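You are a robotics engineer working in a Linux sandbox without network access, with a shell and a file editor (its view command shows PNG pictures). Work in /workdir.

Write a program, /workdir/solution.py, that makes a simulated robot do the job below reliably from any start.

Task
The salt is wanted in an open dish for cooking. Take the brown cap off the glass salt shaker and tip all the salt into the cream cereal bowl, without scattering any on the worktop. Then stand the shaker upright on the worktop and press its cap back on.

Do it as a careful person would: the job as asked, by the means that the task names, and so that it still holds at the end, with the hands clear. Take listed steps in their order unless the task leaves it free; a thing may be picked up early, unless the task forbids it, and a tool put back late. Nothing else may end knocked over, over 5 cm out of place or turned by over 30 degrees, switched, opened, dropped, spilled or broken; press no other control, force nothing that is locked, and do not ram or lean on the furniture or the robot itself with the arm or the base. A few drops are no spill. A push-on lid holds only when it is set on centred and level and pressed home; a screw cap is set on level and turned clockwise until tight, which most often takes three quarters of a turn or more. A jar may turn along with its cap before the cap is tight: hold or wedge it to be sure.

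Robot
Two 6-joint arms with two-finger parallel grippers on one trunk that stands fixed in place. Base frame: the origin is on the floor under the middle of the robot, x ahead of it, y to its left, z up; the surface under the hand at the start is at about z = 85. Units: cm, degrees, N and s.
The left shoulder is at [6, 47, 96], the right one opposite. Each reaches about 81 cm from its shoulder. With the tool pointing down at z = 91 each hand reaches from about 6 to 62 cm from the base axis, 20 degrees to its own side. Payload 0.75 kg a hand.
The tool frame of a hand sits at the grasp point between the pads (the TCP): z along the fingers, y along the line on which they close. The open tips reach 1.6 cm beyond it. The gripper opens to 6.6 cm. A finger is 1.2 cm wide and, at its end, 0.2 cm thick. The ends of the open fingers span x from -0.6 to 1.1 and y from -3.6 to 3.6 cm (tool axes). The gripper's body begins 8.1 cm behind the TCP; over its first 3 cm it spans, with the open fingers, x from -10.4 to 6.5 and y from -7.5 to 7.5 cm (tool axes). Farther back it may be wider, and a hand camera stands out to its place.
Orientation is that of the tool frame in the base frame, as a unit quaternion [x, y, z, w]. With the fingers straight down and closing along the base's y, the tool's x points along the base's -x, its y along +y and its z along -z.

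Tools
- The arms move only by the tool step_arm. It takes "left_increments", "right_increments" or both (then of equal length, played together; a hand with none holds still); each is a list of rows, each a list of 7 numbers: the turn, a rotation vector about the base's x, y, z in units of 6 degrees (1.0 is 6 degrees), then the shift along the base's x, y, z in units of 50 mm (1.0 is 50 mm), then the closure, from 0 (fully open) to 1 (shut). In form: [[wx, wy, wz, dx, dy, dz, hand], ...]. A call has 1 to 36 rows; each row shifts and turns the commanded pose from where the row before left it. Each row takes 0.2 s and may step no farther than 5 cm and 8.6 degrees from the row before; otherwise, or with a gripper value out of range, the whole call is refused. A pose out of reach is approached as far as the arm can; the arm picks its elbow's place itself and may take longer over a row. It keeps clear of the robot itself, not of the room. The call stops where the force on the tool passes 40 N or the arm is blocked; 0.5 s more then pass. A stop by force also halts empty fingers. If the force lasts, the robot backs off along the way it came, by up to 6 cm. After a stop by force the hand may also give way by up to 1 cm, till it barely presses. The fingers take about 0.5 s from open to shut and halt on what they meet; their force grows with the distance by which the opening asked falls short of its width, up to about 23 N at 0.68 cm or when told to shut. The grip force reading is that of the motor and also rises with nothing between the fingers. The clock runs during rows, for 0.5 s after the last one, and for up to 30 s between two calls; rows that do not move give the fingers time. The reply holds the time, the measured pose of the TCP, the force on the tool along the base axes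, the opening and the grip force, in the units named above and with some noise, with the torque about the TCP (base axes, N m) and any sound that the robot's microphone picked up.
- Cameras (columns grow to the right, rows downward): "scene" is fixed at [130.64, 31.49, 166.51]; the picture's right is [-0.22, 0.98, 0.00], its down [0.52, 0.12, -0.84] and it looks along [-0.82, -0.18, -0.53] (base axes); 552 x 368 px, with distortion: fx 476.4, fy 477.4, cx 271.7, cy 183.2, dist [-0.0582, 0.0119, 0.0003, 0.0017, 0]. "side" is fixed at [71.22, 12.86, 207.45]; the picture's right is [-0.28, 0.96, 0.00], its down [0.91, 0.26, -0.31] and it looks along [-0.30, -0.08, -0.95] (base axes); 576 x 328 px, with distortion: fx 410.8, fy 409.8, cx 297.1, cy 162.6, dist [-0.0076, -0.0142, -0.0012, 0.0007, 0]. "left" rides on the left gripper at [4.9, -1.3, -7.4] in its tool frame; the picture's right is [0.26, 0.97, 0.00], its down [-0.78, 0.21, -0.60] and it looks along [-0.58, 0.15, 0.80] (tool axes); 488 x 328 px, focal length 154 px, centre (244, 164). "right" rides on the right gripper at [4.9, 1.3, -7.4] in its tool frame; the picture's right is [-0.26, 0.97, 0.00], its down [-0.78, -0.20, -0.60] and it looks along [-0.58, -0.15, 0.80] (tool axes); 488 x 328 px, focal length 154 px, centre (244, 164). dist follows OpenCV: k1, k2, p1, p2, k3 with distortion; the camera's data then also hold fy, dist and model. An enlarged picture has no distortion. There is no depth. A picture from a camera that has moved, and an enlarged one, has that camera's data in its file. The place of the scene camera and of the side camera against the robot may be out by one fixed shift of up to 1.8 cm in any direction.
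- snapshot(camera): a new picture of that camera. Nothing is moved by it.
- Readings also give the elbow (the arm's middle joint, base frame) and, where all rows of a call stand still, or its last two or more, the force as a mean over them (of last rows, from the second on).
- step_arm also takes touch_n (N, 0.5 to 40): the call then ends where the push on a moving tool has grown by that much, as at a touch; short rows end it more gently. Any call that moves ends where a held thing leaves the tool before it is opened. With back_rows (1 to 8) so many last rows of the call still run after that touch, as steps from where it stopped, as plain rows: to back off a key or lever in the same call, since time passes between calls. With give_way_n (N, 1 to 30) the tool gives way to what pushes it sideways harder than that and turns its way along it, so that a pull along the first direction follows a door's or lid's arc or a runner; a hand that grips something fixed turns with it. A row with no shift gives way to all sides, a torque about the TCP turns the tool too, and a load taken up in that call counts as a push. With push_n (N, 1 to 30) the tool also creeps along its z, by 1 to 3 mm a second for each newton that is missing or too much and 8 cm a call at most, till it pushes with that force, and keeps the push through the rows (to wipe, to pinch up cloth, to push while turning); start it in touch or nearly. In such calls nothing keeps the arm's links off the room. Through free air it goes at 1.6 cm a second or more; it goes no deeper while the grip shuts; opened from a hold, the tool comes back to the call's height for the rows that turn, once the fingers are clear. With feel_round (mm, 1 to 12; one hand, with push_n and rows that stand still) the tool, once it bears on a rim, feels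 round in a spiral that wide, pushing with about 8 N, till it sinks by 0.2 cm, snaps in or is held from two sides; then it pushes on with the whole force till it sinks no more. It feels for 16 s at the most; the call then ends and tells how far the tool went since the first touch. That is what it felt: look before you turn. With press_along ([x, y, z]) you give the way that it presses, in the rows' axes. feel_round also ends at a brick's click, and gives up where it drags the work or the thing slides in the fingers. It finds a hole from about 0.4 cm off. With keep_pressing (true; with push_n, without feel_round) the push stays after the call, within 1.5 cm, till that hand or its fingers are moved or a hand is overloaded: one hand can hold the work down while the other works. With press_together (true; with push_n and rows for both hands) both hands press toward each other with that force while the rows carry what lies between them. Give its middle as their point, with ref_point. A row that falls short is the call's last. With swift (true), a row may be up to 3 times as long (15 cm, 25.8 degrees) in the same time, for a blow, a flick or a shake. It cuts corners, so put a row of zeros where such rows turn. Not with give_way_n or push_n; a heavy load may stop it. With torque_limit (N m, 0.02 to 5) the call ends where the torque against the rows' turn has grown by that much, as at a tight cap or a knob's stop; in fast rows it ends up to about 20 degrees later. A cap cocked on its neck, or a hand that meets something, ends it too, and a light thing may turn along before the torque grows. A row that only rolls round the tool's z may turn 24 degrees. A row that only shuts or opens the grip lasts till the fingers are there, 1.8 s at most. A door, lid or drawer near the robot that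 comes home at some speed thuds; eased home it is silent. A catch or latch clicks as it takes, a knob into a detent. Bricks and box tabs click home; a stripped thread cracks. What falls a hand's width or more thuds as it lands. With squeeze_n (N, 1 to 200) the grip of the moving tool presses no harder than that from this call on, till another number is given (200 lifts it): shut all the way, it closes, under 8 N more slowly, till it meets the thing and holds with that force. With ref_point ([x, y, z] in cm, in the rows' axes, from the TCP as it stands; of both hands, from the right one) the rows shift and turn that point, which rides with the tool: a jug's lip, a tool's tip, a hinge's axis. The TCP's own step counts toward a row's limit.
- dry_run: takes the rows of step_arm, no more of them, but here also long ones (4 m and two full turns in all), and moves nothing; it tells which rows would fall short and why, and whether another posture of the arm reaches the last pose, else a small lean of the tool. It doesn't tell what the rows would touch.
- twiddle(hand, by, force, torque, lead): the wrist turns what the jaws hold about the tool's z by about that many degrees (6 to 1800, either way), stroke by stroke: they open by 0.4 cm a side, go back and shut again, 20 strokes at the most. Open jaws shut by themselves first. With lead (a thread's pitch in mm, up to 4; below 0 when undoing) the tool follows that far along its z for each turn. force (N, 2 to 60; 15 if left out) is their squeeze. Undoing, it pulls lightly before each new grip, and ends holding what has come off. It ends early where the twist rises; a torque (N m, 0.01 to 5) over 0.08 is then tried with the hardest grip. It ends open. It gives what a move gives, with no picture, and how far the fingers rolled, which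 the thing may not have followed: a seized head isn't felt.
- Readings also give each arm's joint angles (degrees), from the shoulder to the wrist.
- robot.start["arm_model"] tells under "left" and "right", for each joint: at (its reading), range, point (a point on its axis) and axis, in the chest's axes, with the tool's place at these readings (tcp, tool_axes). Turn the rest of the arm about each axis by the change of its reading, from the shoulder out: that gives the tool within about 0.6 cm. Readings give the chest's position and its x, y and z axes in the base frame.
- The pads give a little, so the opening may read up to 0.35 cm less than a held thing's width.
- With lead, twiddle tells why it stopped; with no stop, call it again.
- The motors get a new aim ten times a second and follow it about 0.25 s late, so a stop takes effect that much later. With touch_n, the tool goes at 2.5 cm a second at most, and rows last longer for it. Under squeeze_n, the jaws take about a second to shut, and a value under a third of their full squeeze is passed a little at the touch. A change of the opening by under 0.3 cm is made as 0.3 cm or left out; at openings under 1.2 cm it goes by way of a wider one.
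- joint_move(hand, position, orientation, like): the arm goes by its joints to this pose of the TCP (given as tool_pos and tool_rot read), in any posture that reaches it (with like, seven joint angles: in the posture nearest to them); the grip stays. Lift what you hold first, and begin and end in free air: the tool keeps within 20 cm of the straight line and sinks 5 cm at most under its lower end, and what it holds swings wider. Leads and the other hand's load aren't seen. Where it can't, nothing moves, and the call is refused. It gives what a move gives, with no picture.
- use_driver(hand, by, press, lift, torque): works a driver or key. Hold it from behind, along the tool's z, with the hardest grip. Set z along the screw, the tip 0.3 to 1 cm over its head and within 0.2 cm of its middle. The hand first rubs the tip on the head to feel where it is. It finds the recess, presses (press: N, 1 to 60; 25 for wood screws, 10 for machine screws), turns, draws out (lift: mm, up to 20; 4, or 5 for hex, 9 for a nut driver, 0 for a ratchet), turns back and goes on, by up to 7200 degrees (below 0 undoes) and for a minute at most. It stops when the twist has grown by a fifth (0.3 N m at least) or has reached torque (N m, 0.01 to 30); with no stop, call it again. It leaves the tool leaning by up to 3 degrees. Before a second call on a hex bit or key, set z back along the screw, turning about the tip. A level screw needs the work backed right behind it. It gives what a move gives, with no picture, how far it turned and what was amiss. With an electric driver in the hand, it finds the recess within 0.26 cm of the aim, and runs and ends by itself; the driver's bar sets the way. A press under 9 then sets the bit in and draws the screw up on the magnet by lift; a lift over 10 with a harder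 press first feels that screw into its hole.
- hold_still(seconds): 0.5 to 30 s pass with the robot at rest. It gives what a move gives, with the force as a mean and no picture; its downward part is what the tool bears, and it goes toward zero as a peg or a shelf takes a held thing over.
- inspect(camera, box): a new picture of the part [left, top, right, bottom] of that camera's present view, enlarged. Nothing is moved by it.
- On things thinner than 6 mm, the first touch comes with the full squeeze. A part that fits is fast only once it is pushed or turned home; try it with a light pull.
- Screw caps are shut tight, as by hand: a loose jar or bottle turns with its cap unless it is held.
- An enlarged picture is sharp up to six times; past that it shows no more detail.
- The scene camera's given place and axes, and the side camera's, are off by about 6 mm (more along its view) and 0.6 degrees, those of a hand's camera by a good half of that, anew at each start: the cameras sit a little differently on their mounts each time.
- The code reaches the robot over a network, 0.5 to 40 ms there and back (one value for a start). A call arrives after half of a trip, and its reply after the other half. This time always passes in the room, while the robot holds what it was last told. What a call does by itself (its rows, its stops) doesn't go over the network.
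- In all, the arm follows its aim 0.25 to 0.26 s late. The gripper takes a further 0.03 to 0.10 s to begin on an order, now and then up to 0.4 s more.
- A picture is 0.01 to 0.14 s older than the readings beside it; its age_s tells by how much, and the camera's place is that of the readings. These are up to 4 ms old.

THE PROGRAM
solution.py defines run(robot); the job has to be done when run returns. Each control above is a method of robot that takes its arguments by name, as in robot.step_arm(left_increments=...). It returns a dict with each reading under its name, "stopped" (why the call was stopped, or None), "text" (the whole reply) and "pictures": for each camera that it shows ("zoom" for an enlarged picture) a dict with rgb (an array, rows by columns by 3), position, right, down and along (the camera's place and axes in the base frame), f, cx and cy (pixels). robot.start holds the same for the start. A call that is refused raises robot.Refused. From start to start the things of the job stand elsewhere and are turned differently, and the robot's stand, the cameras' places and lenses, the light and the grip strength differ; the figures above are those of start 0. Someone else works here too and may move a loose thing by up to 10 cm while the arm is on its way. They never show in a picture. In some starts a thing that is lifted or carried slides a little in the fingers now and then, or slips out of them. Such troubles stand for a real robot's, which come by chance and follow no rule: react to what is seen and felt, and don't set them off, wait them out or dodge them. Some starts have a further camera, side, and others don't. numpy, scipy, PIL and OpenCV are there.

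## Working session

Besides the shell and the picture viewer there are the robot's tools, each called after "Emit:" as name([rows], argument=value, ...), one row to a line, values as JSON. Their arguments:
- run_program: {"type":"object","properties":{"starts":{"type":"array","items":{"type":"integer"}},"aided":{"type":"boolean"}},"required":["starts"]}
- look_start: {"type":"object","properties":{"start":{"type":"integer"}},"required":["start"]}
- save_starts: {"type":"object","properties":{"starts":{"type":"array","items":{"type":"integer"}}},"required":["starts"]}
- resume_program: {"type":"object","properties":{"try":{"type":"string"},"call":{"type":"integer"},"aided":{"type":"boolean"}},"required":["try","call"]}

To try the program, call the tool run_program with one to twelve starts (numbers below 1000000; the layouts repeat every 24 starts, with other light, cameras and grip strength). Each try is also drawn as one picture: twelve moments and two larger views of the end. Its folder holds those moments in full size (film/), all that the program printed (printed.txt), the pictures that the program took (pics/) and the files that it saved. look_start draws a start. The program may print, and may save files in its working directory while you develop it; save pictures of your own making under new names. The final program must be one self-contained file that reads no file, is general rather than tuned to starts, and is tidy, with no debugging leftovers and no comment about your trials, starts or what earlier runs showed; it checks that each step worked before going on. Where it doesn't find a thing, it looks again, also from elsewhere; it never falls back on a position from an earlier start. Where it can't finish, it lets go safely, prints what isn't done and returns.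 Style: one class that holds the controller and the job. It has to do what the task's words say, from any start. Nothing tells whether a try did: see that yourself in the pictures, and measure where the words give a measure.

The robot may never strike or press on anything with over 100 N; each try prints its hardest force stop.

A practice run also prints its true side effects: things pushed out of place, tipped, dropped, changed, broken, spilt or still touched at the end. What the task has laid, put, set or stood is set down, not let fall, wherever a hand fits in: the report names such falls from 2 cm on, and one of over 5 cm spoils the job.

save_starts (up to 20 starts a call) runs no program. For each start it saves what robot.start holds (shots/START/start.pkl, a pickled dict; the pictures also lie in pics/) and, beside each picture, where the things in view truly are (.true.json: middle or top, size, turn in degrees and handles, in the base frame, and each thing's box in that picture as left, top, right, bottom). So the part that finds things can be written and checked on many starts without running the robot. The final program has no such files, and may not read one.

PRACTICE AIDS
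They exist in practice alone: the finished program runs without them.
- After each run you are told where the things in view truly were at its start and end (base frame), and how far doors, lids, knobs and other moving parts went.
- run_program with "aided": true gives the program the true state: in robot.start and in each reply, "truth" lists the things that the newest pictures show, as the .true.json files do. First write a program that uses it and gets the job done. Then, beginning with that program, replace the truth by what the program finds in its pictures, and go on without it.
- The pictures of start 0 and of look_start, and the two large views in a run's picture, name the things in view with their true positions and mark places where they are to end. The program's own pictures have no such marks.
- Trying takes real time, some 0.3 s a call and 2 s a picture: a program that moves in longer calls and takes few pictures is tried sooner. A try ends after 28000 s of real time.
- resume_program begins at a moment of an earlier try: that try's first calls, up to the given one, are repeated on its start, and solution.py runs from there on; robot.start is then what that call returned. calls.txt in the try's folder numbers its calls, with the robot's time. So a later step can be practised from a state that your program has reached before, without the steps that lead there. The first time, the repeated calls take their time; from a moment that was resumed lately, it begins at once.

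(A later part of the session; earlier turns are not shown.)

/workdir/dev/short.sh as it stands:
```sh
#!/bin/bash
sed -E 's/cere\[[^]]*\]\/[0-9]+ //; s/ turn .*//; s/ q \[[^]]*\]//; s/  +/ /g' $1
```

Emit:
run_program(starts=[1,4,17,0,5,6], aided=true)

```text
start 1: the program ran to its end; ended at 111 s after 141 calls; force stops 0; side effects: salt shaker tipped; salt shaker is still touched; salt shaker/cap is still touched; picture: runs/025_start1/film.png
truly, at the start (base frame, cm): salt shaker middle [52.0, 10.7, 90.2], turned -95.0 degrees; cereal bowl middle [47.5, -2.1, 88.4], turned -81.0 degrees; middle worktop top [60.0, 9.0, 85.0], turned -90.0 degrees; lid middle [52.0, 10.7, 96.0], turned -95.0 degrees
truly, at the end (base frame, cm): salt shaker middle [51.0, -10.6, 103.7], turned -151.0 degrees; cereal bowl middle [47.5, -2.1, 88.4], turned -81.0 degrees; middle worktop top [60.0, 9.0, 85.0], turned -90.0 degrees; lid middle [48.9, 24.8, 101.4], turned -96.0 degrees; chopping board middle [75.7, -25.3, 105.7], turned 0.0 degrees; cutlery drawer middle [51.5, -2.0, 68.8], slid to 0.0 (shut 0.0, open 40.0); dish rack middle [61.8, -39.9, 97.4], turned -90.0 degrees; drip tray middle [61.1, -43.5, 88.4], turned -90.0 degrees; right ring button middle [39.0, 64.0, 85.7], slid to -0.0 (shut 0.0, open 0.2)
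truly, parts that move: right plus key slides from 0 (shut) to 2 (open) mm: -0 at the start, -0 to -0 on the way, -0 at the end; right minus key slides from 0 (shut) to 2 (open) mm: -0 at the start, -0 to -0 on the way, -0 at the end; right ring button slides from 0 (shut) to 2 (open) mm: -0 at the start, -0 to -0 on the way, -0 at the end; cutlery drawer slides from 0 (shut) to 400 (open) mm: 0 at the start, 0 to 0 on the way, 0 at the end; grill control flap turns from 0 (shut) to 42 (open) degrees: -0 at the start, -0 to -0 on the way, -0 at the end
EXC RuntimeError: the bowl does not stay in one place

start 4: the program ran to its end; ended at 101 s after 127 calls; force stops 0; side effects: salt shaker tipped; salt shaker is still touched; salt shaker/cap is still touched; picture: runs/025_start4/film.png
truly, at the start (base frame, cm): salt shaker middle [57.2, 10.0, 90.2], turned 100.0 degrees; cereal bowl middle [39.9, -13.9, 88.4], turned -75.0 degrees; middle worktop top [60.0, -1.0, 85.0], turned -90.0 degrees; lid middle [57.2, 10.0, 96.0], turned 100.0 degrees
truly, at the end (base frame, cm): salt shaker middle [44.9, -21.5, 104.6], turned 73.0 degrees; cereal bowl middle [39.9, -13.9, 88.4], turned -75.0 degrees; middle worktop top [60.0, -1.0, 85.0], turned -90.0 degrees; lid middle [49.9, 19.0, 101.7], turned 100.0 degrees; chopping board middle [75.7, -35.3, 105.7], turned 0.0 degrees; dish rack middle [61.8, -49.9, 97.4], turned -90.0 degrees; drip tray middle [61.1, -53.5, 88.4], turned -90.0 degrees
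truly, parts that move: right plus key slides from 0 (shut) to 2 (open) mm: -0 at the start, -0 to -0 on the way, -0 at the end; right minus key slides from 0 (shut) to 2 (open) mm: -0 at the start, -0 to -0 on the way, -0 at the end; right ring button slides from 0 (shut) to 2 (open) mm: -0 at the start, -0 to -0 on the way, -0 at the end; cutlery drawer slides from 0 (shut) to 400 (open) mm: 0 at the start, 0 to 0 on the way, 0 at the end; grill control flap turns from 0 (shut) to 42 (open) degrees: -0 at the start, -0 to -0 on the way, -0 at the end
EXC RuntimeError: the bowl does not stay in one place

start 17: the program ran to its end; ended at 137 s after 139 calls; force stops 0; side effects: none; picture: runs/025_start17/film.png
truly, at the start (base frame, cm): salt shaker middle [47.0, 10.3, 90.2], turned 4.0 degrees; cereal bowl middle [51.1, -15.8, 88.4], turned -35.0 degrees; middle worktop top [60.0, -1.0, 85.0], turned -90.0 degrees; lid middle [47.0, 10.3, 96.0], turned 4.0 degrees
truly, at the end (base frame, cm): salt shaker middle [46.5, 10.0, 90.2], turned 1.0 degrees; cereal bowl middle [51.1, -15.8, 88.4], turned -35.0 degrees; middle worktop top [60.0, -1.0, 85.0], turned -90.0 degrees; lid middle [46.5, 10.0, 96.0], turned -16.0 degrees
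truly, parts that move: cutlery drawer slides from 0 (shut) to 400 (open) mm: 0 at the start, 0 to 0 on the way, 0 at the end; right plus key slides from 0 (shut) to 2 (open) mm: -0 at the start, -0 to -0 on the way, -0 at the end; right minus key slides from 0 (shut) to 2 (open) mm: -0 at the start, -0 to -0 on the way, -0 at the end; right ring button slides from 0 (shut) to 2 (open) mm: -0 at the start, -0 to -0 on the way, -0 at the end; grill control flap turns from 0 (shut) to 42 (open) degrees: -0 at the start, -0 to -0 on the way, -0 at the end

start 0: the program ran to its end; ended at 172 s after 180 calls; force stops 0; side effects: none; picture: runs/025_start0/film.png
truly, at the start (base frame, cm): salt shaker middle [50.5, -4.8, 90.2], turned 1.0 degrees; cereal bowl middle [42.5, -18.7, 88.4], turned -103.0 degrees; middle worktop top [60.0, -11.0, 85.0], turned -90.0 degrees; lid middle [50.5, -4.8, 96.0], turned 1.0 degrees; right ring button middle [39.0, 44.0, 85.7], slid to -0.0 (shut 0.0, open 0.2); right minus key middle [39.0, 39.8, 85.7], slid to -0.0 (shut 0.0, open 0.2); right plus key middle [39.0, 35.6, 85.7], slid to -0.0 (shut 0.0, open 0.2); left plus key middle [39.0, 67.6, 85.7], slid to -0.0 (shut 0.0, open 0.2); left minus key middle [39.0, 71.8, 85.7], slid to -0.0 (shut 0.0, open 0.2); left ring button middle [39.0, 76.0, 85.7], slid to -0.0 (shut 0.0, open 0.2); lid middle [39.5, 88.4, 106.8], turned -18.0 degrees
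truly, at the end (base frame, cm): salt shaker middle [41.9, 3.1, 90.2], turned -4.0 degrees; cereal bowl middle [42.5, -18.7, 88.4], turned -103.0 degrees; middle worktop top [60.0, -11.0, 85.0], turned -90.0 degrees; right ring button middle [39.0, 44.0, 85.7], slid to -0.0 (shut 0.0, open 0.2); right minus key middle [39.0, 39.8, 85.7], slid to -0.0 (shut 0.0, open 0.2); right plus key middle [39.0, 35.6, 85.7], slid to -0.0 (shut 0.0, open 0.2); lid middle [41.9, 3.1, 96.0], turned -25.0 degrees; left plus key middle [39.0, 67.6, 85.7], slid to -0.0 (shut 0.0, open 0.2); left minus key middle [39.0, 71.8, 85.7], slid to -0.0 (shut 0.0, open 0.2)
truly, parts that move: right ring button slides from 0 (shut) to 2 (open) mm: -0 at the start, -0 to -0 on the way, -0 at the end; right minus key slides from 0 (shut) to 2 (open) mm: -0 at the start, -0 to -0 on the way, -0 at the end; right plus key slides from 0 (shut) to 2 (open) mm: -0 at the start, -0 to -0 on the way, -0 at the end; left plus key slides from 0 (shut) to 2 (open) mm: -0 at the start, -0 to -0 on the way, -0 at the end; left minus key slides from 0 (shut) to 2 (open) mm: -0 at the start, -0 to -0 on the way, -0 at the end; left ring button slides from 0 (shut) to 2 (open) mm: -0 at the start, -0 to -0 on the way, -0 at the end; cutlery drawer slides from 0 (shut) to 400 (open) mm: 0 at the start, 0 to 0 on the way, 0 at the end; grill control flap turns from 0 (shut) to 42 (open) degrees: -0 at the start, -0 to -0 on the way, -0 at the end

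start 5: the program ran to its end; ended at 66 s after 85 calls; force stops 0; side effects: salt shaker tipped; salt shaker is still touched; salt shaker/cap is still touched; picture: runs/025_start5/film.png
truly, at the start (base frame, cm): salt shaker middle [33.1, 10.2, 90.2], turned -178.0 degrees; cereal bowl middle [48.9, 0.8, 88.4], turned -90.0 degrees; middle worktop top [60.0, 9.0, 85.0], turned -90.0 degrees; lid middle [33.1, 10.2, 96.0], turned -178.0 degrees; dish rack middle [61.8, -39.9, 97.4], turned -90.0 degrees; drip tray middle [61.1, -43.5, 88.4], turned -90.0 degrees
truly, at the end (base frame, cm): salt shaker middle [50.2, -5.1, 105.7], turned -168.0 degrees; cereal bowl middle [48.9, 0.8, 88.4], turned -90.0 degrees; middle worktop top [60.0, 9.0, 85.0], turned -90.0 degrees; lid middle [47.6, 25.5, 102.4], turned -166.0 degrees; chopping board middle [75.7, -25.3, 105.7], turned 0.0 degrees; right plus key middle [39.0, 55.6, 85.7], slid to -0.0 (shut 0.0, open 0.2); cutlery drawer middle [51.5, -2.0, 68.8], slid to 0.0 (shut 0.0, open 40.0); right minus key middle [39.0, 59.8, 85.7], slid to -0.0 (shut 0.0, open 0.2); dish rack middle [61.8, -39.9, 97.4], turned -90.0 degrees; right ring button middle [39.0, 64.0, 85.7], slid to -0.0 (shut 0.0, open 0.2)
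truly, parts that move: right plus key slides from 0 (shut) to 2 (open) mm: -0 at the start, -0 to -0 on the way, -0 at the end; right minus key slides from 0 (shut) to 2 (open) mm: -0 at the start, -0 to -0 on the way, -0 at the end; right ring button slides from 0 (shut) to 2 (open) mm: -0 at the start, -0 to -0 on the way, -0 at the end; cutlery drawer slides from 0 (shut) to 400 (open) mm: 0 at the start, 0 to 0 on the way, 0 at the end; hob power button slides from 0 (shut) to 2 (open) mm: -0 at the start, -0 to -0 on the way, -0 at the end
EXC RuntimeError: the bowl does not stay in one place

start 6: the program ran to its end; ended at 86 s after 109 calls; force stops 0; side effects: salt shaker/cap is still touched; picture: runs/025_start6/film.png
truly, at the start (base frame, cm): salt shaker middle [43.8, -2.7, 90.2], turned 124.0 degrees; cereal bowl middle [34.5, -16.3, 88.4], turned 94.0 degrees; middle worktop top [55.0, -11.0, 85.0], turned -90.0 degrees; lid middle [43.8, -2.7, 96.0], turned 124.0 degrees; right ring button middle [34.0, 44.0, 85.7], slid to -0.0 (shut 0.0, open 0.2); right minus key middle [34.0, 39.8, 85.7], slid to -0.0 (shut 0.0, open 0.2); right plus key middle [34.0, 35.6, 85.7], slid to -0.0 (shut 0.0, open 0.2); left plus key middle [34.0, 67.6, 85.7], slid to -0.0 (shut 0.0, open 0.2); left minus key middle [34.0, 71.8, 85.7], slid to -0.0 (shut 0.0, open 0.2); lid middle [33.0, 88.4, 106.8], turned -18.0 degrees; left ring button middle [34.0, 76.0, 85.7], slid to -0.0 (shut 0.0, open 0.2)
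truly, at the end (base frame, cm): salt shaker middle [40.2, 5.1, 90.2], turned 123.0 degrees; cereal bowl middle [34.5, -16.3, 88.4], turned 94.0 degrees; middle worktop top [55.0, -11.0, 85.0], turned -90.0 degrees; lid middle [45.0, 13.7, 100.9], turned 123.0 degrees; right plus key middle [34.0, 35.6, 85.7], slid to -0.0 (shut 0.0, open 0.2); right minus key middle [34.0, 39.8, 85.7], slid to -0.0 (shut 0.0, open 0.2); right ring button middle [34.0, 44.0, 85.7], slid to -0.0 (shut 0.0, open 0.2); cutlery drawer middle [46.5, -22.0, 68.8], slid to 0.0 (shut 0.0, open 40.0)
truly, parts that move: right ring button slides from 0 (shut) to 2 (open) mm: -0 at the start, -0 to -0 on the way, -0 at the end; right minus key slides from 0 (shut) to 2 (open) mm: -0 at the start, -0 to -0 on the way, -0 at the end; right plus key slides from 0 (shut) to 2 (open) mm: -0 at the start, -0 to -0 on the way, -0 at the end; left plus key slides from 0 (shut) to 2 (open) mm: -0 at the start, -0 to -0 on the way, -0 at the end; left minus key slides from 0 (shut) to 2 (open) mm: -0 at the start, -0 to -0 on the way, -0 at the end; left ring button slides from 0 (shut) to 2 (open) mm: -0 at the start, -0 to -0 on the way, -0 at the end; grill control flap turns from 0 (shut) to 42 (open) degrees: -0 at the start, -0 to -0 on the way, -0 at the end; cutlery drawer slides from 0 (shut) to 400 (open) mm: 0 at the start, 0 to 0 on the way, 0 at the end
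EXC RuntimeError: stopped in row 6 (right hand): the held thing left the tool; the commanded pose is now the measured one
```

```bash
cd /workdir && for s in 1 4 5 6; do echo "== $s"; dev/short.sh runs/025_start$s/log.txt | cut -c1-200 | sed -n '/> pour$/,/Traceback/p'; done
```

```text
== 1
 95.9 > pour
 95.9 #121 step r n=7 [ 43.02 15.65 100.91] F [ -1. 0. -10.] w 3.72
 97.8 #122 step r n=1 [ 43.05 15.4 102.09] F [ 7. 13. -7.] w 3.72
 98.5 #124 FIT39 open_shape [ 43.18 15.51 106.13] [-2.3 0.6] d [-0.04 -0.04 0.12] q 0.79 | salt[42.4, 16.2, 99.9]/1 lid[48.9, 24.8, 101.5]/2
 98.5 #125 SCAN rim_shape 0.80 [46.8 -3.2] 0.35 [ 71.3 -47.3] 0.32 [39.8 11.5] | salt[42.4, 16.1, 100.0]/1 lid[48.9, 24.8, 101.5]/2
 98.5 #126 SCAN rim_shape 0.83 [46.1 -2.1] 0.52 [52. -5.3] 0.50 [ 27.5 -37.1] | salt[42.4, 16.1, 100.0]/1 lid[48.9, 24.8, 101.5]/2
 98.5 > pour_yaw [48.07 -2.59 92.58]
 98.5 = pour_yaw 0.0
 98.5 #127 step r n=22 [ 44.18 -7.69 103.44] F [ 6. 15. -5.] w 3.7
 104.2 > aim_at_bowl [48.07 -2.59 92.58] 0.0
 104.2 #128 step r n=2 [ 44.1 -7.75 101.75] F [1. 0. 3.] w 3.7
 105.1 #129 step r n=1 [ 44.06 -7.63 100.91] F [-3. -9. 2.] w 3.7
 105.8 #131 FIT40 open_shape [ 44.05 -4.15 102.59] [-5.3 51. ] d [ 0.1 -0.11 -0.18] q 0.75 | salt[43.9, -8.8, 99.2]/62 lid[48.9, 24.8, 101.5]/2
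 105.8 #131 FIT41 rim_shape [48.23 -3.03 92.78] [-0.7 1.1] d [ 0.16 -0.45 0.2 ] q 0.57 | salt[43.9, -8.8, 99.2]/62 lid[48.9, 24.8, 101.5]/2
 105.8 = aim_at_bowl [48.23 -3.03 92.78]
 105.8 > aim_at_bowl [48.23 -3.03 92.78] 0.0
 105.8 #132 step r n=5 [48.32 -8.97 99.62] F [-10. -12. 1.] w 3.7
 107.7 #134 FIT42 open_shape [ 48.03 -5.15 100.07] [-9.8 55.9] d [ 0.02 -0. -0.02] q 0.84 | salt[48.3, -10.3, 98.5]/80 lid[48.9, 24.8, 101.5]/2
 107.7 #134 FIT43 rim_shape [49.2 -3.42 95.14] [-0. -0.7] d [ 0.97 -0.39 2.36] q 0.43 | salt[48.3, -10.3, 98.5]/80 lid[48.9, 24.8, 101.5]/2
 107.7 #135 step r n=2 [ 49.44 -9.01 101.78] F [ -1. 0. -10.] w 3.7
 108.8 #136 step r n=1 [ 49.42 -9.08 102.28] F [ 0. 3. -10.] w 3.7
 109.5 #138 FIT44 open_shape [ 49.05 -5.29 102.68] [-10.8 55.7] d [-0.04 -0.02 -0.05] q 0.78 | salt[49.4, -10.4, 101.3]/80 lid[48.9, 24.8, 101.5]/2
 109.5 #138 FIT45 rim_shape [50.77 -3.63 97.5 ] [-1.3 0.7] d [ 1.56 -0.21 2.36] q 0.44 | salt[49.4, -10.4, 101.3]/80 lid[48.9, 24.8, 101.5]/2
 109.5 #139 step r n=2 [ 51.03 -9.37 104.59] F [ -1. 0. -10.] w 3.7
 110.7 #141 FIT46 open_shape [ 50.77 -5.5 105.09] [-9.6 55.9] d [0.08 0.07 0.09] q 0.72 | salt[51.0, -10.6, 103.7]/80 lid[48.9, 24.8, 101.4]/2
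 110.7 #141 FIT47 rim_shape [52.45 -3.53 99.71] [-1.5 -0.7] d [1.68 0.1 2.21] q 0.47 | salt[51.0, -10.6, 103.7]/80 lid[48.9, 24.8, 101.4]/2
 110.7 ! aim_at_bowl RuntimeError('the bowl does not stay in one place')
 110.7 ! pour RuntimeError('the bowl does not stay in one place')
 110.7 Traceback (most recent call last):
== 4
 86.7 > pour
 86.7 #109 step r n=7 [ 46.05 9.76 100.96] F [ 1. 3. -9.] w 3.67
 88.6 #110 step r n=2 [ 46.21 9.84 102.34] F [ 2. 9. -8.] w 3.67
 89.7 #112 FIT37 open_shape [ 46.12 10.02 106.18] [-1.7 -1.8] d [-0.09 -0.03 0.03] q 0.74 | salt[45.8, 10.3, 100.0]/1 lid[49.8, 19.0, 101.7]/1
 89.7 #113 SCAN rim_shape 0.84 [ 38.4 -14. ] 0.35 [40.8 2.8] 0.34 [ 57.3 -46.2] | salt[45.8, 10.3, 100.1]/1 lid[49.8, 19.0, 101.7]/1
 89.7 #114 SCAN rim_shape 0.86 [ 39.4 -11.9] 0.48 [ 44.3 -16.8] 0.42 [49.9 33.6] | salt[45.8, 10.3, 100.1]/1 lid[49.8, 19.0, 101.7]/1
 89.7 > pour_yaw [ 40.13 -14.08 92.55]
 89.7 = pour_yaw 0.0
 89.7 #115 step r n=26 [ 36.36 -19.6 104.65] F [ 4. 14. -5.] w 3.11
 96.1 > aim_at_bowl [ 40.13 -14.08 92.55] 0.0
 96.1 #116 step r n=2 [ 36.2 -18.96 101.32] F [ -2. -11. 0.] w 3.11
 97.0 #118 FIT38 open_shape [ 36.04 -16.27 102.49] [-5.2 50.6] d [ 0.12 -0.87 -0.27] q 0.73 | salt[35.8, -21.6, 99.2]/64 lid[49.9, 19.0, 101.7]/1
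 97.0 #118 FIT39 rim_shape [ 40.64 -14.03 92.71] [-1.4 -1. ] d [0.51 0.05 0.16] q 0.58 | salt[35.8, -21.6, 99.2]/64 lid[49.9, 19.0, 101.7]/1
 97.0 = aim_at_bowl [ 40.64 -14.03 92.71]
 97.0 > aim_at_bowl [ 40.64 -14.03 92.71] 0.0
 97.0 #119 step r n=6 [ 40.9 -19.11 100.11] F [-7. -9. 1.] w 3.11
 98.9 #121 FIT40 open_shape [ 40.25 -16.52 100.28] [-11.2 55.6] d [-0.23 -0.31 -0.06] q 0.81 | salt[40.9, -22.1, 98.9]/82 lid[49.9, 19.0, 101.7]/1
 98.9 #121 FIT41 rim_shape [ 42.33 -14.5 95.54] [-0. -1.2] d [ 1.69 -0.47 2.83] q 0.45 | salt[40.9, -22.1, 98.9]/82 lid[49.9, 19.0, 101.7]/1
 98.9 #122 step r n=2 [ 42.9 -18.94 102.92] F [ -0. 2. -11.] w 3.11
 100.0 #124 FIT42 open_shape [ 42.15 -16.44 103.06] [-11.5 55.6] d [-0.12 -0.1 -0. ] q 0.78 | salt[42.8, -21.8, 101.9]/83 lid[49.9, 19.0, 101.7]/1
 100.0 #124 FIT43 rim_shape [ 44.39 -14.21 98.05] [-0.4 -2.5] d [2.06 0.29 2.51] q 0.45 | salt[42.8, -21.8, 101.9]/83 lid[49.9, 19.0, 101.7]/1
 100.0 #125 step r n=2 [ 45.12 -18.63 105.69] F [-7. -8. -3.] w 3.01
 101.1 #127 FIT44 open_shape [ 44.42 -16.27 106.2 ] [-9.1 55.2] d [-0.02 -0.15 0.32] q 0.77 | salt[44.9, -21.5, 104.6]/78 lid[49.9, 19.0, 101.7]/1
 101.1 #127 FIT45 rim_shape [ 46.73 -13.82 100.38] [-2.7 -1.8] d [2.34 0.38 2.33] q 0.40 | salt[44.9, -21.5, 104.6]/78 lid[49.9, 19.0, 101.7]/1
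 101.1 ! aim_at_bowl RuntimeError('the bowl does not stay in one place')
 101.1 ! pour RuntimeError('the bowl does not stay in one place')
 101.1 Traceback (most recent call last):
== 5
 52.0 > pour
 52.0 #65 step r n=6 [ 31.15 11.86 100.43] F [ -0. -1. -10.] w 3.39
 53.7 #66 step r n=1 [ 31.46 11.63 101.6 ] F [-0. 4. -9.] w 3.39
 54.4 #68 FIT20 open_shape [ 31.6 11.69 105.42] [-2.1 0.2] d [-0.02 -0.03 -0.05] q 0.66 | salt[33.3, 10.2, 99.3]/2 lid[47.5, 25.5, 102.4]/6
 54.4 #69 SCAN rim_shape 0.68 [47.8 1. ] 0.42 [24.7 9.4] 0.39 [47.5 33.2] | salt[33.3, 10.2, 99.3]/2 lid[47.5, 25.5, 102.4]/6
 54.4 #70 SCAN rim_shape 0.69 [48.9 2.4] 0.31 [29.6 17.8] 0.30 [26.5 21.7] | salt[33.3, 10.2, 99.3]/2 lid[47.5, 25.5, 102.4]/6
 54.4 > pour_yaw [47.47 2.18 92.04]
 54.4 = pour_yaw 5.0
 54.4 #71 step r n=20 [ 43.93 -2.91 102. ] F [ 8. 21. -5.] w 3.36
 59.7 > aim_at_bowl [47.47 2.18 92.04] 5.0
 59.7 #72 step r n=1 [ 43.92 -3.03 101.28] F [-2. -6. 1.] w 3.36
 60.4 #73 step r n=1 [ 43.9 -3.08 100.53] F [ -6. -18. -0.] w 3.36
 61.1 #75 FIT21 open_shape [ 43.57 0.29 102.12] [-8.1 51. ] d [ 0.05 -0.01 -0.14] q 0.70 | salt[45.2, -6.9, 99.2]/64 lid[47.5, 25.5, 102.4]/5
 61.1 #75 FIT22 rim_shape [47.6 2.9 92.56] [-2.1 -1.2] d [0.13 0.72 0.52] q 0.59 | salt[45.2, -6.9, 99.2]/64 lid[47.5, 25.5, 102.4]/5
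 61.1 = aim_at_bowl [47.6 2.9 92.56]
 61.1 > aim_at_bowl [47.6 2.9 92.56] 5.0
 61.1 #76 step r n=5 [48.38 -2.78 99.46] F [-10. -17. -1.] w 3.36
 62.8 #78 FIT23 open_shape [47.61 0.86 99.92] [-15. 54.8] d [-0. 0.01 -0. ] q 0.75 | salt[50.0, -6.9, 98.9]/82 lid[47.5, 25.5, 102.4]/5
 62.8 #78 FIT24 rim_shape [47.85 3.31 96.01] [ 1.7 -3.2] d [0.25 0.41 3.44] q 0.48 | salt[50.0, -6.9, 98.9]/82 lid[47.5, 25.5, 102.4]/5
 62.8 #79 step r n=2 [ 48.96 -1.95 102.66] F [ -1. -1. -10.] w 3.36
 63.8 #80 step r n=1 [ 48.71 -2.19 103.28] F [11. 21. -3.] w 3.36
 64.5 #82 FIT25 open_shape [ 47.88 1.43 103.76] [-15.4 54.6] d [-0.04 -0.01 -0. ] q 0.68 | salt[50.4, -6.3, 102.6]/81 lid[47.5, 25.5, 102.4]/5
 64.5 #82 FIT26 rim_shape [47.85 4.34 99.7 ] [-0.9 -0.6] d [-0. 1.03 3.69] q 0.47 | salt[50.4, -6.3, 102.6]/81 lid[47.5, 25.5, 102.4]/5
 64.5 #83 step r n=2 [ 48.52 -1. 106.46] F [-0. -4. -9.] w 3.36
 65.6 #85 FIT27 open_shape [ 47.83 2.79 106.96] [-15. 54.7] d [0.14 0.16 0.05] q 0.68 | salt[50.2, -5.1, 105.7]/82 lid[47.6, 25.5, 102.4]/5
 65.6 #85 FIT28 rim_shape [ 47.76 5.37 102.71] [-1.3 -1.2] d [-0.09 1.04 3.01] q 0.51 | salt[50.2, -5.1, 105.7]/82 lid[47.6, 25.5, 102.4]/5
 65.6 ! aim_at_bowl RuntimeError('the bowl does not stay in one place')
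 65.6 ! pour RuntimeError('the bowl does not stay in one place')
 65.6 Traceback (most recent call last):
== 6
 84.1 > pour
 84.1 #109 step r n=7 [38.72 6.16 98.19] F [2. 7. 2.] w 0.0 stopped in row 6 (right hand): the held thing left the tool; the commanded pose is now the measured one
 86.1 ! pour RuntimeError('stopped in row 6 (right hand): the held thing left the tool; the commanded pose is now the measured one')
 86.1 Traceback (most recent call last):
```

```bash
cd /workdir && for s in 17; do echo "== $s"; dev/short.sh runs/025_start$s/log.txt | cut -c1-200 | sed -n '/> take_cap_off/,/Traceback/p'; done
```

```text
== 17
 24.2 > take_cap_off
 24.2 > sight_shaker left -104.0
 24.2 #31 step l n=29 [ 49.68 18.44 102.37] F [-19. 7. -3.] w 6.59
 30.5 #32 step l n=1 [ 49.68 18.1 103.71] F [ 2. 0. -6.] w 6.59
 31.2 #33 SCAN capped_shape 0.42 [47.2 11.9] 0.24 [39.4 -0.4] 0.19 [40.9 15.2] | salt[47.1, 10.3, 90.2]/0 lid[47.1, 10.3, 96.1]/0
 31.2 #34 FIT10 capped_shape [46.94 10.96 94.96] [-2.3 -0.8] d [-0.27 -0.9 -1.04] q 0.59 | salt[47.1, 10.3, 90.2]/0 lid[47.1, 10.3, 96.1]/0
 31.2 = sight_shaker (array([46.94, 10.96, 94.96]), array([-0.04, -0.01, 1. ]))
 31.2 > close_in left -104.0 (12.2, 25.0, 5.1) [46.94 10.96 94.96] [-0.04 -0.01 1. ]
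 31.2 #35 step l n=5 [ 49.71 18.07 103.89] F [ 2. -1. -6.] w 5.1
 33.1 #36 step l n=5 [47.75 16.41 99.6 ] F [3. 0. 6.] w 5.1
 34.7 #37 step l n=1 [48.08 16.19 99.04] F [-18. 4. -1.] w 5.1
 35.4 #39 FIT11 capped_shape [46.62 10.5 94.88] [-3.1 -4.3] d [-0.32 -0.46 -0.08] q 0.66 | salt[47.1, 10.3, 90.2]/0 lid[47.1, 10.3, 96.0]/0
 35.4 #40 step l n=3 [47.19 13.36 96.96] F [ 4. -0. 5.] w 5.1
 36.6 #41 step l n=1 [47.16 13.35 96.49] F [-11. 4. 2.] w 5.1
 37.3 #42 step l n=1 [47.32 13.27 96.47] F [ 3. 1. -7.] w 5.1
 38.0 #44 FIT12 capped_shape [46.61 10.47 95.07] [-3.5 -1.8] d [-0.01 -0.03 0.19] q 0.64 | salt[47.1, 10.3, 90.2]/0 lid[47.1, 10.3, 96.0]/0
 38.0 #45 step l n=2 [46.57 10.88 96.58] F [-16. 8. 2.] w 5.1
 39.0 #46 step l n=1 [46.62 10.8 96.39] F [-12. 4. 3.] w 5.1
 39.7 #48 FIT13 capped_shape [46.77 10.52 95.11] [-3.4 -2.2] d [0.15 0.05 0.04] q 0.71 | salt[47.1, 10.4, 90.2]/0 lid[47.1, 10.4, 96.0]/0
 39.7 #49 step l n=5 [46.79 10.79 96.37] F [-16. 7. 1.] w 3.53
 41.5 #50 step l n=12 [ 46.56 10.52 101.52] F [ 1. -0. -8.] w 3.53 heard: pop
 44.4 #52 FIT14 cap_shape [ 46.49 10.4 100.28] [-3.4 -1.7] d [-0.05 0.15 0.02] q 0.66 | salt[47.0, 10.4, 90.2]/0 lid[46.7, 10.2, 101.3]/0
 44.4 #54 FIT15 open_shape [49.16 9.53 96.78] [-0.3 -0.1] d [ 0.04 -0.05 -0.02] q 0.82 | salt[47.0, 10.4, 90.2]/0 lid[46.7, 10.2, 101.3]/0
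 44.4 #55 step l n=6 [ 48.93 20.18 101.92] F [ 4. -1. -3.] w 3.53
 46.3 > pour
 46.3 #56 step r n=7 [ 49.31 9.47 100.94] F [ 1. 2. -9.] w 3.28
 48.2 #57 step r n=1 [ 49.03 9.55 102.14] F [ 8. 10. -9.] w 3.28
 48.9 #59 FIT16 open_shape [ 49.15 9.64 106.13] [-0.2 -0.1] d [0.01 0. 0.01] q 0.78 | salt[47.1, 10.6, 99.8]/1 lid[49.1, 19.9, 101.6]/1
 48.9 #60 SCAN rim_shape 0.80 [ 51.7 -15.8] 0.36 [ 60.4 -47.3] 0.34 [ 74.4 -45.2] | salt[47.1, 10.6, 99.8]/1 lid[49.1, 19.9, 101.6]/1
 48.9 #61 SCAN rim_shape 0.83 [ 53.1 -15.1] 0.38 [ 45.7 -43.8] 0.35 [35.2 31.8] | salt[47.1, 10.6, 99.9]/1 lid[49.1, 19.9, 101.6]/1
 48.9 > pour_yaw [ 53.15 -16.85 92.59]
 48.9 = pour_yaw 0.0
 48.9 #62 step r n=26 [ 49.23 -22.09 103.13] F [10. 13. -6.] w 3.28
 55.2 > aim_at_bowl [ 53.15 -16.85 92.59] 0.0
 55.2 #63 step r n=1 [ 49.06 -22.03 102.86] F [3. 1. 5.] w 3.28
 55.9 #64 step r n=1 [ 49.27 -21.77 101.28] F [ -7. -12. -0.] w 3.28
 56.6 #66 FIT17 open_shape [ 49.04 -18.23 103.07] [-4.6 50.9] d [-0.03 -0.02 -0.01] q 0.81 | salt[48.3, -22.3, 100.3]/62 lid[49.1, 20.0, 101.8]/1
 56.6 #66 FIT18 rim_shape [ 52.67 -17.24 91.73] [0.9 0.5] d [-0.47 -0.4 -0.86] q 0.71 | salt[48.3, -22.3, 100.3]/62 lid[49.1, 20.0, 101.8]/1
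 56.6 = aim_at_bowl [ 52.67 -17.24 91.73]
 56.6 > aim_at_bowl [ 52.67 -17.24 91.73] 0.0
 56.6 #67 step r n=6 [ 53.17 -23.27 98.71] F [-12. -8. 1.] w 3.28
 58.4 #69 FIT19 open_shape [ 52.57 -19.34 99.3 ] [-10.4 55.8] d [0.03 0.05 0.03] q 0.81 | salt[52.4, -24.0, 98.4]/81 lid[49.1, 20.0, 101.8]/1
 58.4 #69 FIT20 rim_shape [ 53.52 -17.55 94.42] [-2.7 -3.7] d [ 0.84 -0.31 2.69] q 0.50 | salt[52.4, -24.0, 98.4]/81 lid[49.1, 20.0, 101.8]/1
 58.4 #70 step r n=2 [ 54.06 -23.31 101.25] F [ -1. 2. -11.] w 3.25
 59.5 #72 FIT21 open_shape [ 53.46 -19.33 101.79] [-10.3 55.9] d [-0.01 0.03 0.01] q 0.78 | salt[53.3, -24.0, 101.1]/82 lid[49.1, 20.0, 101.8]/1
 59.5 #72 FIT22 rim_shape [ 54.07 -17.78 96.83] [-3.7 -3.1] d [ 0.55 -0.23 2.41] q 0.54 | salt[53.3, -24.0, 101.1]/82 lid[49.1, 20.0, 101.8]/1
 59.5 = aim_at_bowl [ 54.07 -17.78 96.83]
 59.5 #73 step r n=32 [ 55.26 -17.53 109.64] F [-10. -12. -1.] w 3.25
 66.5 #74 hold r n=0 [ 55.26 -17.44 109.75] F [ -8. -10. 0.] w 3.25
 69.5 #76 FIT23 open_shape [ 53.96 -17.33 106.05] [-20.5 -0.6] d [0.06 0.1 0.13] q 0.79 | salt[54.7, -15.8, 112.2]/159 lid[49.1, 20.0, 101.9]/1
 69.5 #77 step r n=27 [ 53.71 -17.72 107.23] F [-10. -12. -1.] w 3.23
 75.5 > stand_shaker
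 75.5 #79 FIT24 open_shape [ 54.19 -17.45 111.17] [4.6 3.1] d [0. 0.36 0.04] q 0.80 | salt[52.3, -16.3, 105.2]/4 lid[49.1, 20.0, 101.9]/1
 75.5 #80 SCAN rim_shape 0.60 [ 51.7 -15.8] 0.37 [ 60.4 -47.3] 0.33 [ 74.4 -45.2] | salt[52.3, -16.3, 105.2]/4 lid[49.1, 20.0, 101.9]/1
 75.5 #81 SCAN rim_shape 0.74 [ 53.4 -14.7] 0.36 [ 46.1 -43.8] 0.36 [ 40.8 -21. ] | salt[52.3, -16.2, 105.2]/4 lid[49.1, 20.0, 101.9]/1
 75.5 > better_place 0
 75.5 > set_down right [49.11 9.41 96.79] [-0.01 -0. 1. ] 36.0
 75.5 #82 step r n=14 [ 49.24 9.28 106.84] F [-10. -16. 0.] w 3.23
 79.6 #84 FIT25 open_shape [ 49.34 9.37 110.71] [ 0.1 -0.5] d [-0.01 -0.02 -0.1 ] q 0.78 | salt[47.4, 10.4, 104.6]/1 lid[49.1, 20.1, 102.0]/1
 79.6 #85 step r n=6 [48.8 9.36 95.91] F [3. 2. 5.] w 3.21
 81.4 #87 FIT26 open_shape [48.8 9.48 99.72] [-0.4 -0. ] d [-0.09 -0.02 -0.06] q 0.79 | salt[46.7, 10.4, 93.3]/0 lid[49.1, 20.1, 102.0]/1
 81.4 #88 step r n=1 [49.03 9.35 94.32] F [1. 3. 4.] w 3.21
 82.2 #90 FIT27 open_shape [49.04 9.44 98.14] [-0.4 -0.2] d [ 0.01 -0.02 0.01] q 0.79 | salt[46.9, 10.4, 91.6]/0 lid[49.1, 20.1, 102.0]/1
 82.2 > lower right [ 0.01 0. -1. ] 4
 82.2 #91 step r n=2 [49.08 9.19 93.57] F [2. 3. 5.] w 3.21
 83.2 #92 step r n=2 [49.02 9.13 93. ] F [2. 2. 4.] w 3.21
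 84.1 #93 step r n=2 [49.09 9.13 92.9 ] F [-2. -4. 8.] w 3.21
 85.0 #94 step r n=2 [49.14 9.13 92.94] F [-2. -2. 9.] w 3.21
 85.9 #95 step r n=1 [49.13 9.07 92.93] F [ 2. 5. -6.] w 3.21
 86.7 > withdraw right
 86.7 #96 step r n=5 [49.14 9.07 93.02] F [ 4. 6. -5.] w 6.03
 88.7 #97 step r n=9 [ 42.25 4.17 106.13] F [ 8. 16. -2.] w 6.03
 91.0 > park right
 91.0 #98 step r n=31 [ 25.29 -25.78 120.01] F [-0. 1. -8.] w 6.03
 97.7 #99 step r n=2 [ 24.74 -26.22 118.09] F [ 8. 10. 12.] w 6.03
 98.6 > set_cap_on
 98.6 #101 FIT28 cap_shape [ 48.86 20.21 101.17] [-3.5 -0.3] d [-0. -0. -0.] q 0.63 | salt[47.0, 10.1, 90.2]/0 lid[49.1, 20.1, 102.1]/1
 98.6 #102 step l n=6 [ 46.44 10.47 100.73] F [-16. 8. -1.] w 3.53
 100.4 #103 step l n=1 [ 46.91 10.33 101.04] F [-17. 7. -2.] w 3.53
 101.1 #105 FIT29 cap_shape [46.84 10.21 99.8 ] [-3.1 -2.2] d [ 0.01 -0.03 0.01] q 0.66 | salt[47.0, 10.1, 90.2]/0 lid[47.1, 10.0, 100.8]/1
 101.1 #106 FIT30 open_shape [47.06 10.29 94.95] [-2.9 -1.2] d [ 0.3 -0.23 -0.16] q 0.70 | salt[47.0, 10.1, 90.2]/0 lid[47.1, 10.0, 100.8]/1
 101.1 #107 step l n=6 [48.67 9.93 98.8 ] F [-22. 9. -2.] w 3.53
 103.0 #109 FIT31 cap_shape [48.17 9.9 97.69] [19.7 -7.4] d [ 0.04 -0.01 0.01] q 0.56 | salt[47.0, 10.1, 90.2]/0 lid[48.4, 9.7, 98.6]/24
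 103.0 #110 FIT32 open_shape [46.9 10.37 95. ] [-3.2 -1. ] d [-0.16 0.07 0.05] q 0.70 | salt[47.0, 10.1, 90.2]/0 lid[48.4, 9.7, 98.6]/24
 103.0 #111 step l n=1 [48.23 10.1 97.93] F [10. -4. 3.] w 3.53
 104.0 #112 step l n=2 [48.5 10.01 97.69] F [1. 1. 1.] w 3.53
 104.9 #113 step l n=1 [48.65 10.05 97.44] F [ 6. -2. 3.] w 3.53
 105.8 #114 step l n=3 [47.77 10.12 97.45] F [ 1. -1. 2.] w 3.53
 107.0 #115 step l n=11 [46.78 10.37 97.04] F [-13. 4. -2.] w 3.53
 109.7 #116 step l n=9 [46.52 10.42 96.73] F [ 8. -3. 3.] w 3.53
 112.0 #117 step l n=5 [46.47 10.41 96.71] F [-3. 1. 1.] w 5.12
 113.9 > press_cap_home
 113.9 #119 FIT33 capped_shape [46.31 10.39 95.22] [-3.2 -1.1] d [-0. -0.12 0.24] q 0.71 | salt[46.4, 10.1, 90.2]/0 lid[46.4, 10.1, 96.2]/0
 113.9 > close_in left -104.0 (12.2, 25.0, 5.1) [46.31 10.39 95.22] [-0.06 -0.02 1. ] ()
 113.9 #120 step l n=5 [46.46 10.41 96.69] F [-1. 1. 1.] w 5.12
 115.5 #121 step l n=6 [46.33 10.84 96.07] F [19. -7. -3.] w 5.12
 117.3 #122 step l n=1 [46.31 10.84 96.39] F [19. -7. -4.] w 5.12
 118.0 #124 FIT34 capped_shape [46.08 10.26 95.19] [-3.1 -1.8] d [-0.23 -0.13 -0.03] q 0.81 | salt[46.4, 10.1, 90.2]/0 lid[46.4, 10.1, 96.2]/0
 118.0 #125 step l n=1 [46.14 10.55 96.41] F [19. -8. -4.] w 5.12
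 118.8 #127 FIT35 capped_shape [46.08 10.25 95.2 ] [-3. -1.6] d [-0. -0.01 0.01] q 0.80 | salt[46.4, 10.1, 90.2]/0 lid[46.4, 10.1, 96.2]/0
 118.8 #128 step l n=5 [46.13 10.49 96.55] F [14. -7. -0.] w 3.57
 120.6 #129 step l n=2 [46.04 10.53 96.44] F [1. 1. 6.] w 3.57
 121.5 #130 step l n=2 [46.18 10.48 96.4 ] F [-10. 4. 8.] w 3.57
 122.4 #131 step l n=2 [46.25 10.39 96.3 ] F [-0. 2. 12.] w 3.57 heard: snap
 123.3 #132 step l n=2 [46.24 10.38 96.3 ] F [-1. 0. -0.] w 3.57
 124.2 #133 step l n=5 [46.24 10.43 96.25] F [11. -4. -4.] w 5.96
 125.9 #135 FIT36 capped_shape [46.18 10.09 95.08] [-3.2 -1.9] d [-0.14 -0.3 -0.14] q 0.80 | salt[46.5, 10.0, 90.2]/0 lid[46.5, 10.0, 96.0]/0
 125.9 > withdraw left
 125.9 #136 step l n=5 [46.23 10.42 96.28] F [10. -4. -4.] w 5.96
 127.5 #137 step l n=8 [ 48.48 19.18 105.73] F [-1. -2. -8.] w 5.96
 129.6 > park left
 129.6 #138 step l n=32 [ 28.24 43.88 118.77] F [10. -3. 10.] w 5.96
 136.6 #139 step l n=1 [ 27.87 44.16 117.09] F [10. -2. 11.] w 5.96
```

```bash
cd /workdir && for s in 4 6; do echo "== $s"; dev/short.sh runs/025_start$s/log.txt | cut -c1-170 | sed -n '/> move_shaker/,/> pour$/p' | grep -v SCAN | awk '/w 3\.|w 0|>|open_shape/' ; done; grep -n "" runs/025_start6/calls.txt | tail -8
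```

```text
== 4
 7.1 > move_shaker [44.35 9.95 96. ]
 7.1 > carry_plan [44.35 9.95 96. ]
 7.1 > sight_shaker left -3.465455056443588
 14.2 > close_in left -3.465455056443588 (7.0, 12.0, 6.6) [56.91 9.85 96.07] [0. 0.04 1. ]
 23.3 #34 step l n=5 [56.53 9.9 92.01] F [-9. 10. 5.] w 3.74
 25.3 #35 step l n=3 [56.51 10. 94.34] F [ -2. 2. -11.] w 3.74
 26.4 #36 step l n=1 [56.54 9.88 95.55] F [ -0. -0. -10.] w 3.74
 27.2 > set_down left [45.25 9.93 95.95] [-0.01 0.04 1. ] -3.465455056443588
 27.2 #39 step l n=6 [45.02 9.72 96.67] F [ 9. -15. -9.] w 3.74
 29.0 #40 step l n=1 [44.94 9.96 95.97] F [-6. 15. 2.] w 3.74
 29.7 #43 step l n=1 [45.06 10.03 95.1 ] F [-7. 11. 3.] w 3.74
 30.6 #46 step l n=1 [45.03 9.8 93.11] F [-7. 14. 4.] w 3.74
 31.4 > lower left [ 0.01 -0.04 -1. ] 4
 31.4 #49 step l n=3 [44.95 9.66 92.39] F [-6. 14. 4.] w 3.74
 32.7 #50 step l n=3 [44.97 9.54 91.99] F [-6. 10. 5.] w 3.74
 33.8 #51 step l n=3 [45.09 9.39 91.98] F [-6. 13. 10.] w 3.74
 34.9 #52 step l n=3 [45.13 9.3 91.95] F [-6. 10. 13.] w 3.74
 36.1 #53 step l n=1 [45.02 9.51 91.99] F [ 8. -14. -9.] w 3.74
 36.8 > withdraw left
 41.0 > find_things
 41.0 > park left
 48.9 > park right
 48.9 > sight_shaker right 27.0
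 55.6 > close_in right 27.0 (7.0, 12.0, 6.6) [46.33 8.86 95.79] [0.01 0.01 1. ]
 64.6 #86 step r n=5 [46. 9.59 92.88] F [ -8. -14. 4.] w 3.67
 66.5 > take_cap_off
 66.5 > sight_shaker left -113.0
 73.7 > close_in left -113.0 (12.2, 25.0, 5.1) [45.8 10. 96.06] [ 0.01 -0.01 1. ]
 80.5 #102 step l n=5 [45.92 10.32 96.97] F [4. 1. 6.] w 3.57
 82.3 #103 step l n=11 [ 46.15 10.08 102.08] F [-2. 1. -8.] w 3.57 heard: pop
 85.0 #107 FIT36 open_shape [46.27 9.75 96.72] [-1.2 -1.7] d [-0.02 0.15 -0.06] q 0.78 | salt[45.9, 9.8, 90.2]/0 lid[45.9, 9.6, 101.1]/0
 85.0 #108 step l n=5 [ 49.94 19.41 102.61] F [-24. 5. -4.] w 3.57
 86.7 > pour
== 6
 2.3 > move_shaker [39.45 5.5 96. ]
 2.3 > carry_plan [39.45 5.5 96. ]
 2.3 > sight_shaker left -95.16422462937248
 9.8 > close_in left -95.16422462937248 (7.0, 12.0, 6.6) [43.52 -2.13 94.76] [ 0.01 -0.02 1. ]
 25.2 > set_down left [39.63 5.22 95.02] [ 0.01 -0.02 1. ] -95.16422462937248
 29.2 > lower left [-0.01 0.02 -1. ] 4
 34.0 > withdraw left
 39.0 > find_things
 39.0 > park left
 47.4 > park right
 47.4 > sight_shaker right 15.0
 53.1 > close_in right 15.0 (7.0, 12.0, 6.6) [39.29 5.86 96.02] [-0.02 -0.01 1. ]
 64.0 > take_cap_off
 64.0 > sight_shaker left -119.0
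 71.2 > close_in left -119.0 (12.2, 25.0, 5.1) [40.22 5.97 94.79] [-0. -0.05 1. ]
 76.9 #101 step l n=5 [40.23 5.91 96.11] F [-0. 1. 4.] w 3.57
 78.7 #102 step l n=12 [ 40.37 5.48 100.91] F [ -2. 1. -10.] w 3.57 heard: pop
 81.7 #106 FIT33 open_shape [38.75 6.15 95.4 ] [-0.8 -0.1] d [-0.03 0.13 -0.05] q 0.79 | salt[40.3, 5.3, 90.2]/0 lid[40.3, 4.9, 100.9]/0
 81.7 #107 step l n=5 [ 45.05 14.49 101.77] F [-22. 6. -2.] w 3.57
 83.4 #108 step l n=1 [ 45.1 14.21 100.93] F [-21. 8. -2.] w 3.57
 84.1 > pour
102:102 81.7 s step_arm
103:103 81.7 s snapshot
104:104 81.7 s inspect
105:105 81.8 s snapshot
106:106 81.8 s inspect
107:107 83.4 s step_arm
108:108 84.1 s step_arm
109:109 86.1 s step_arm
```

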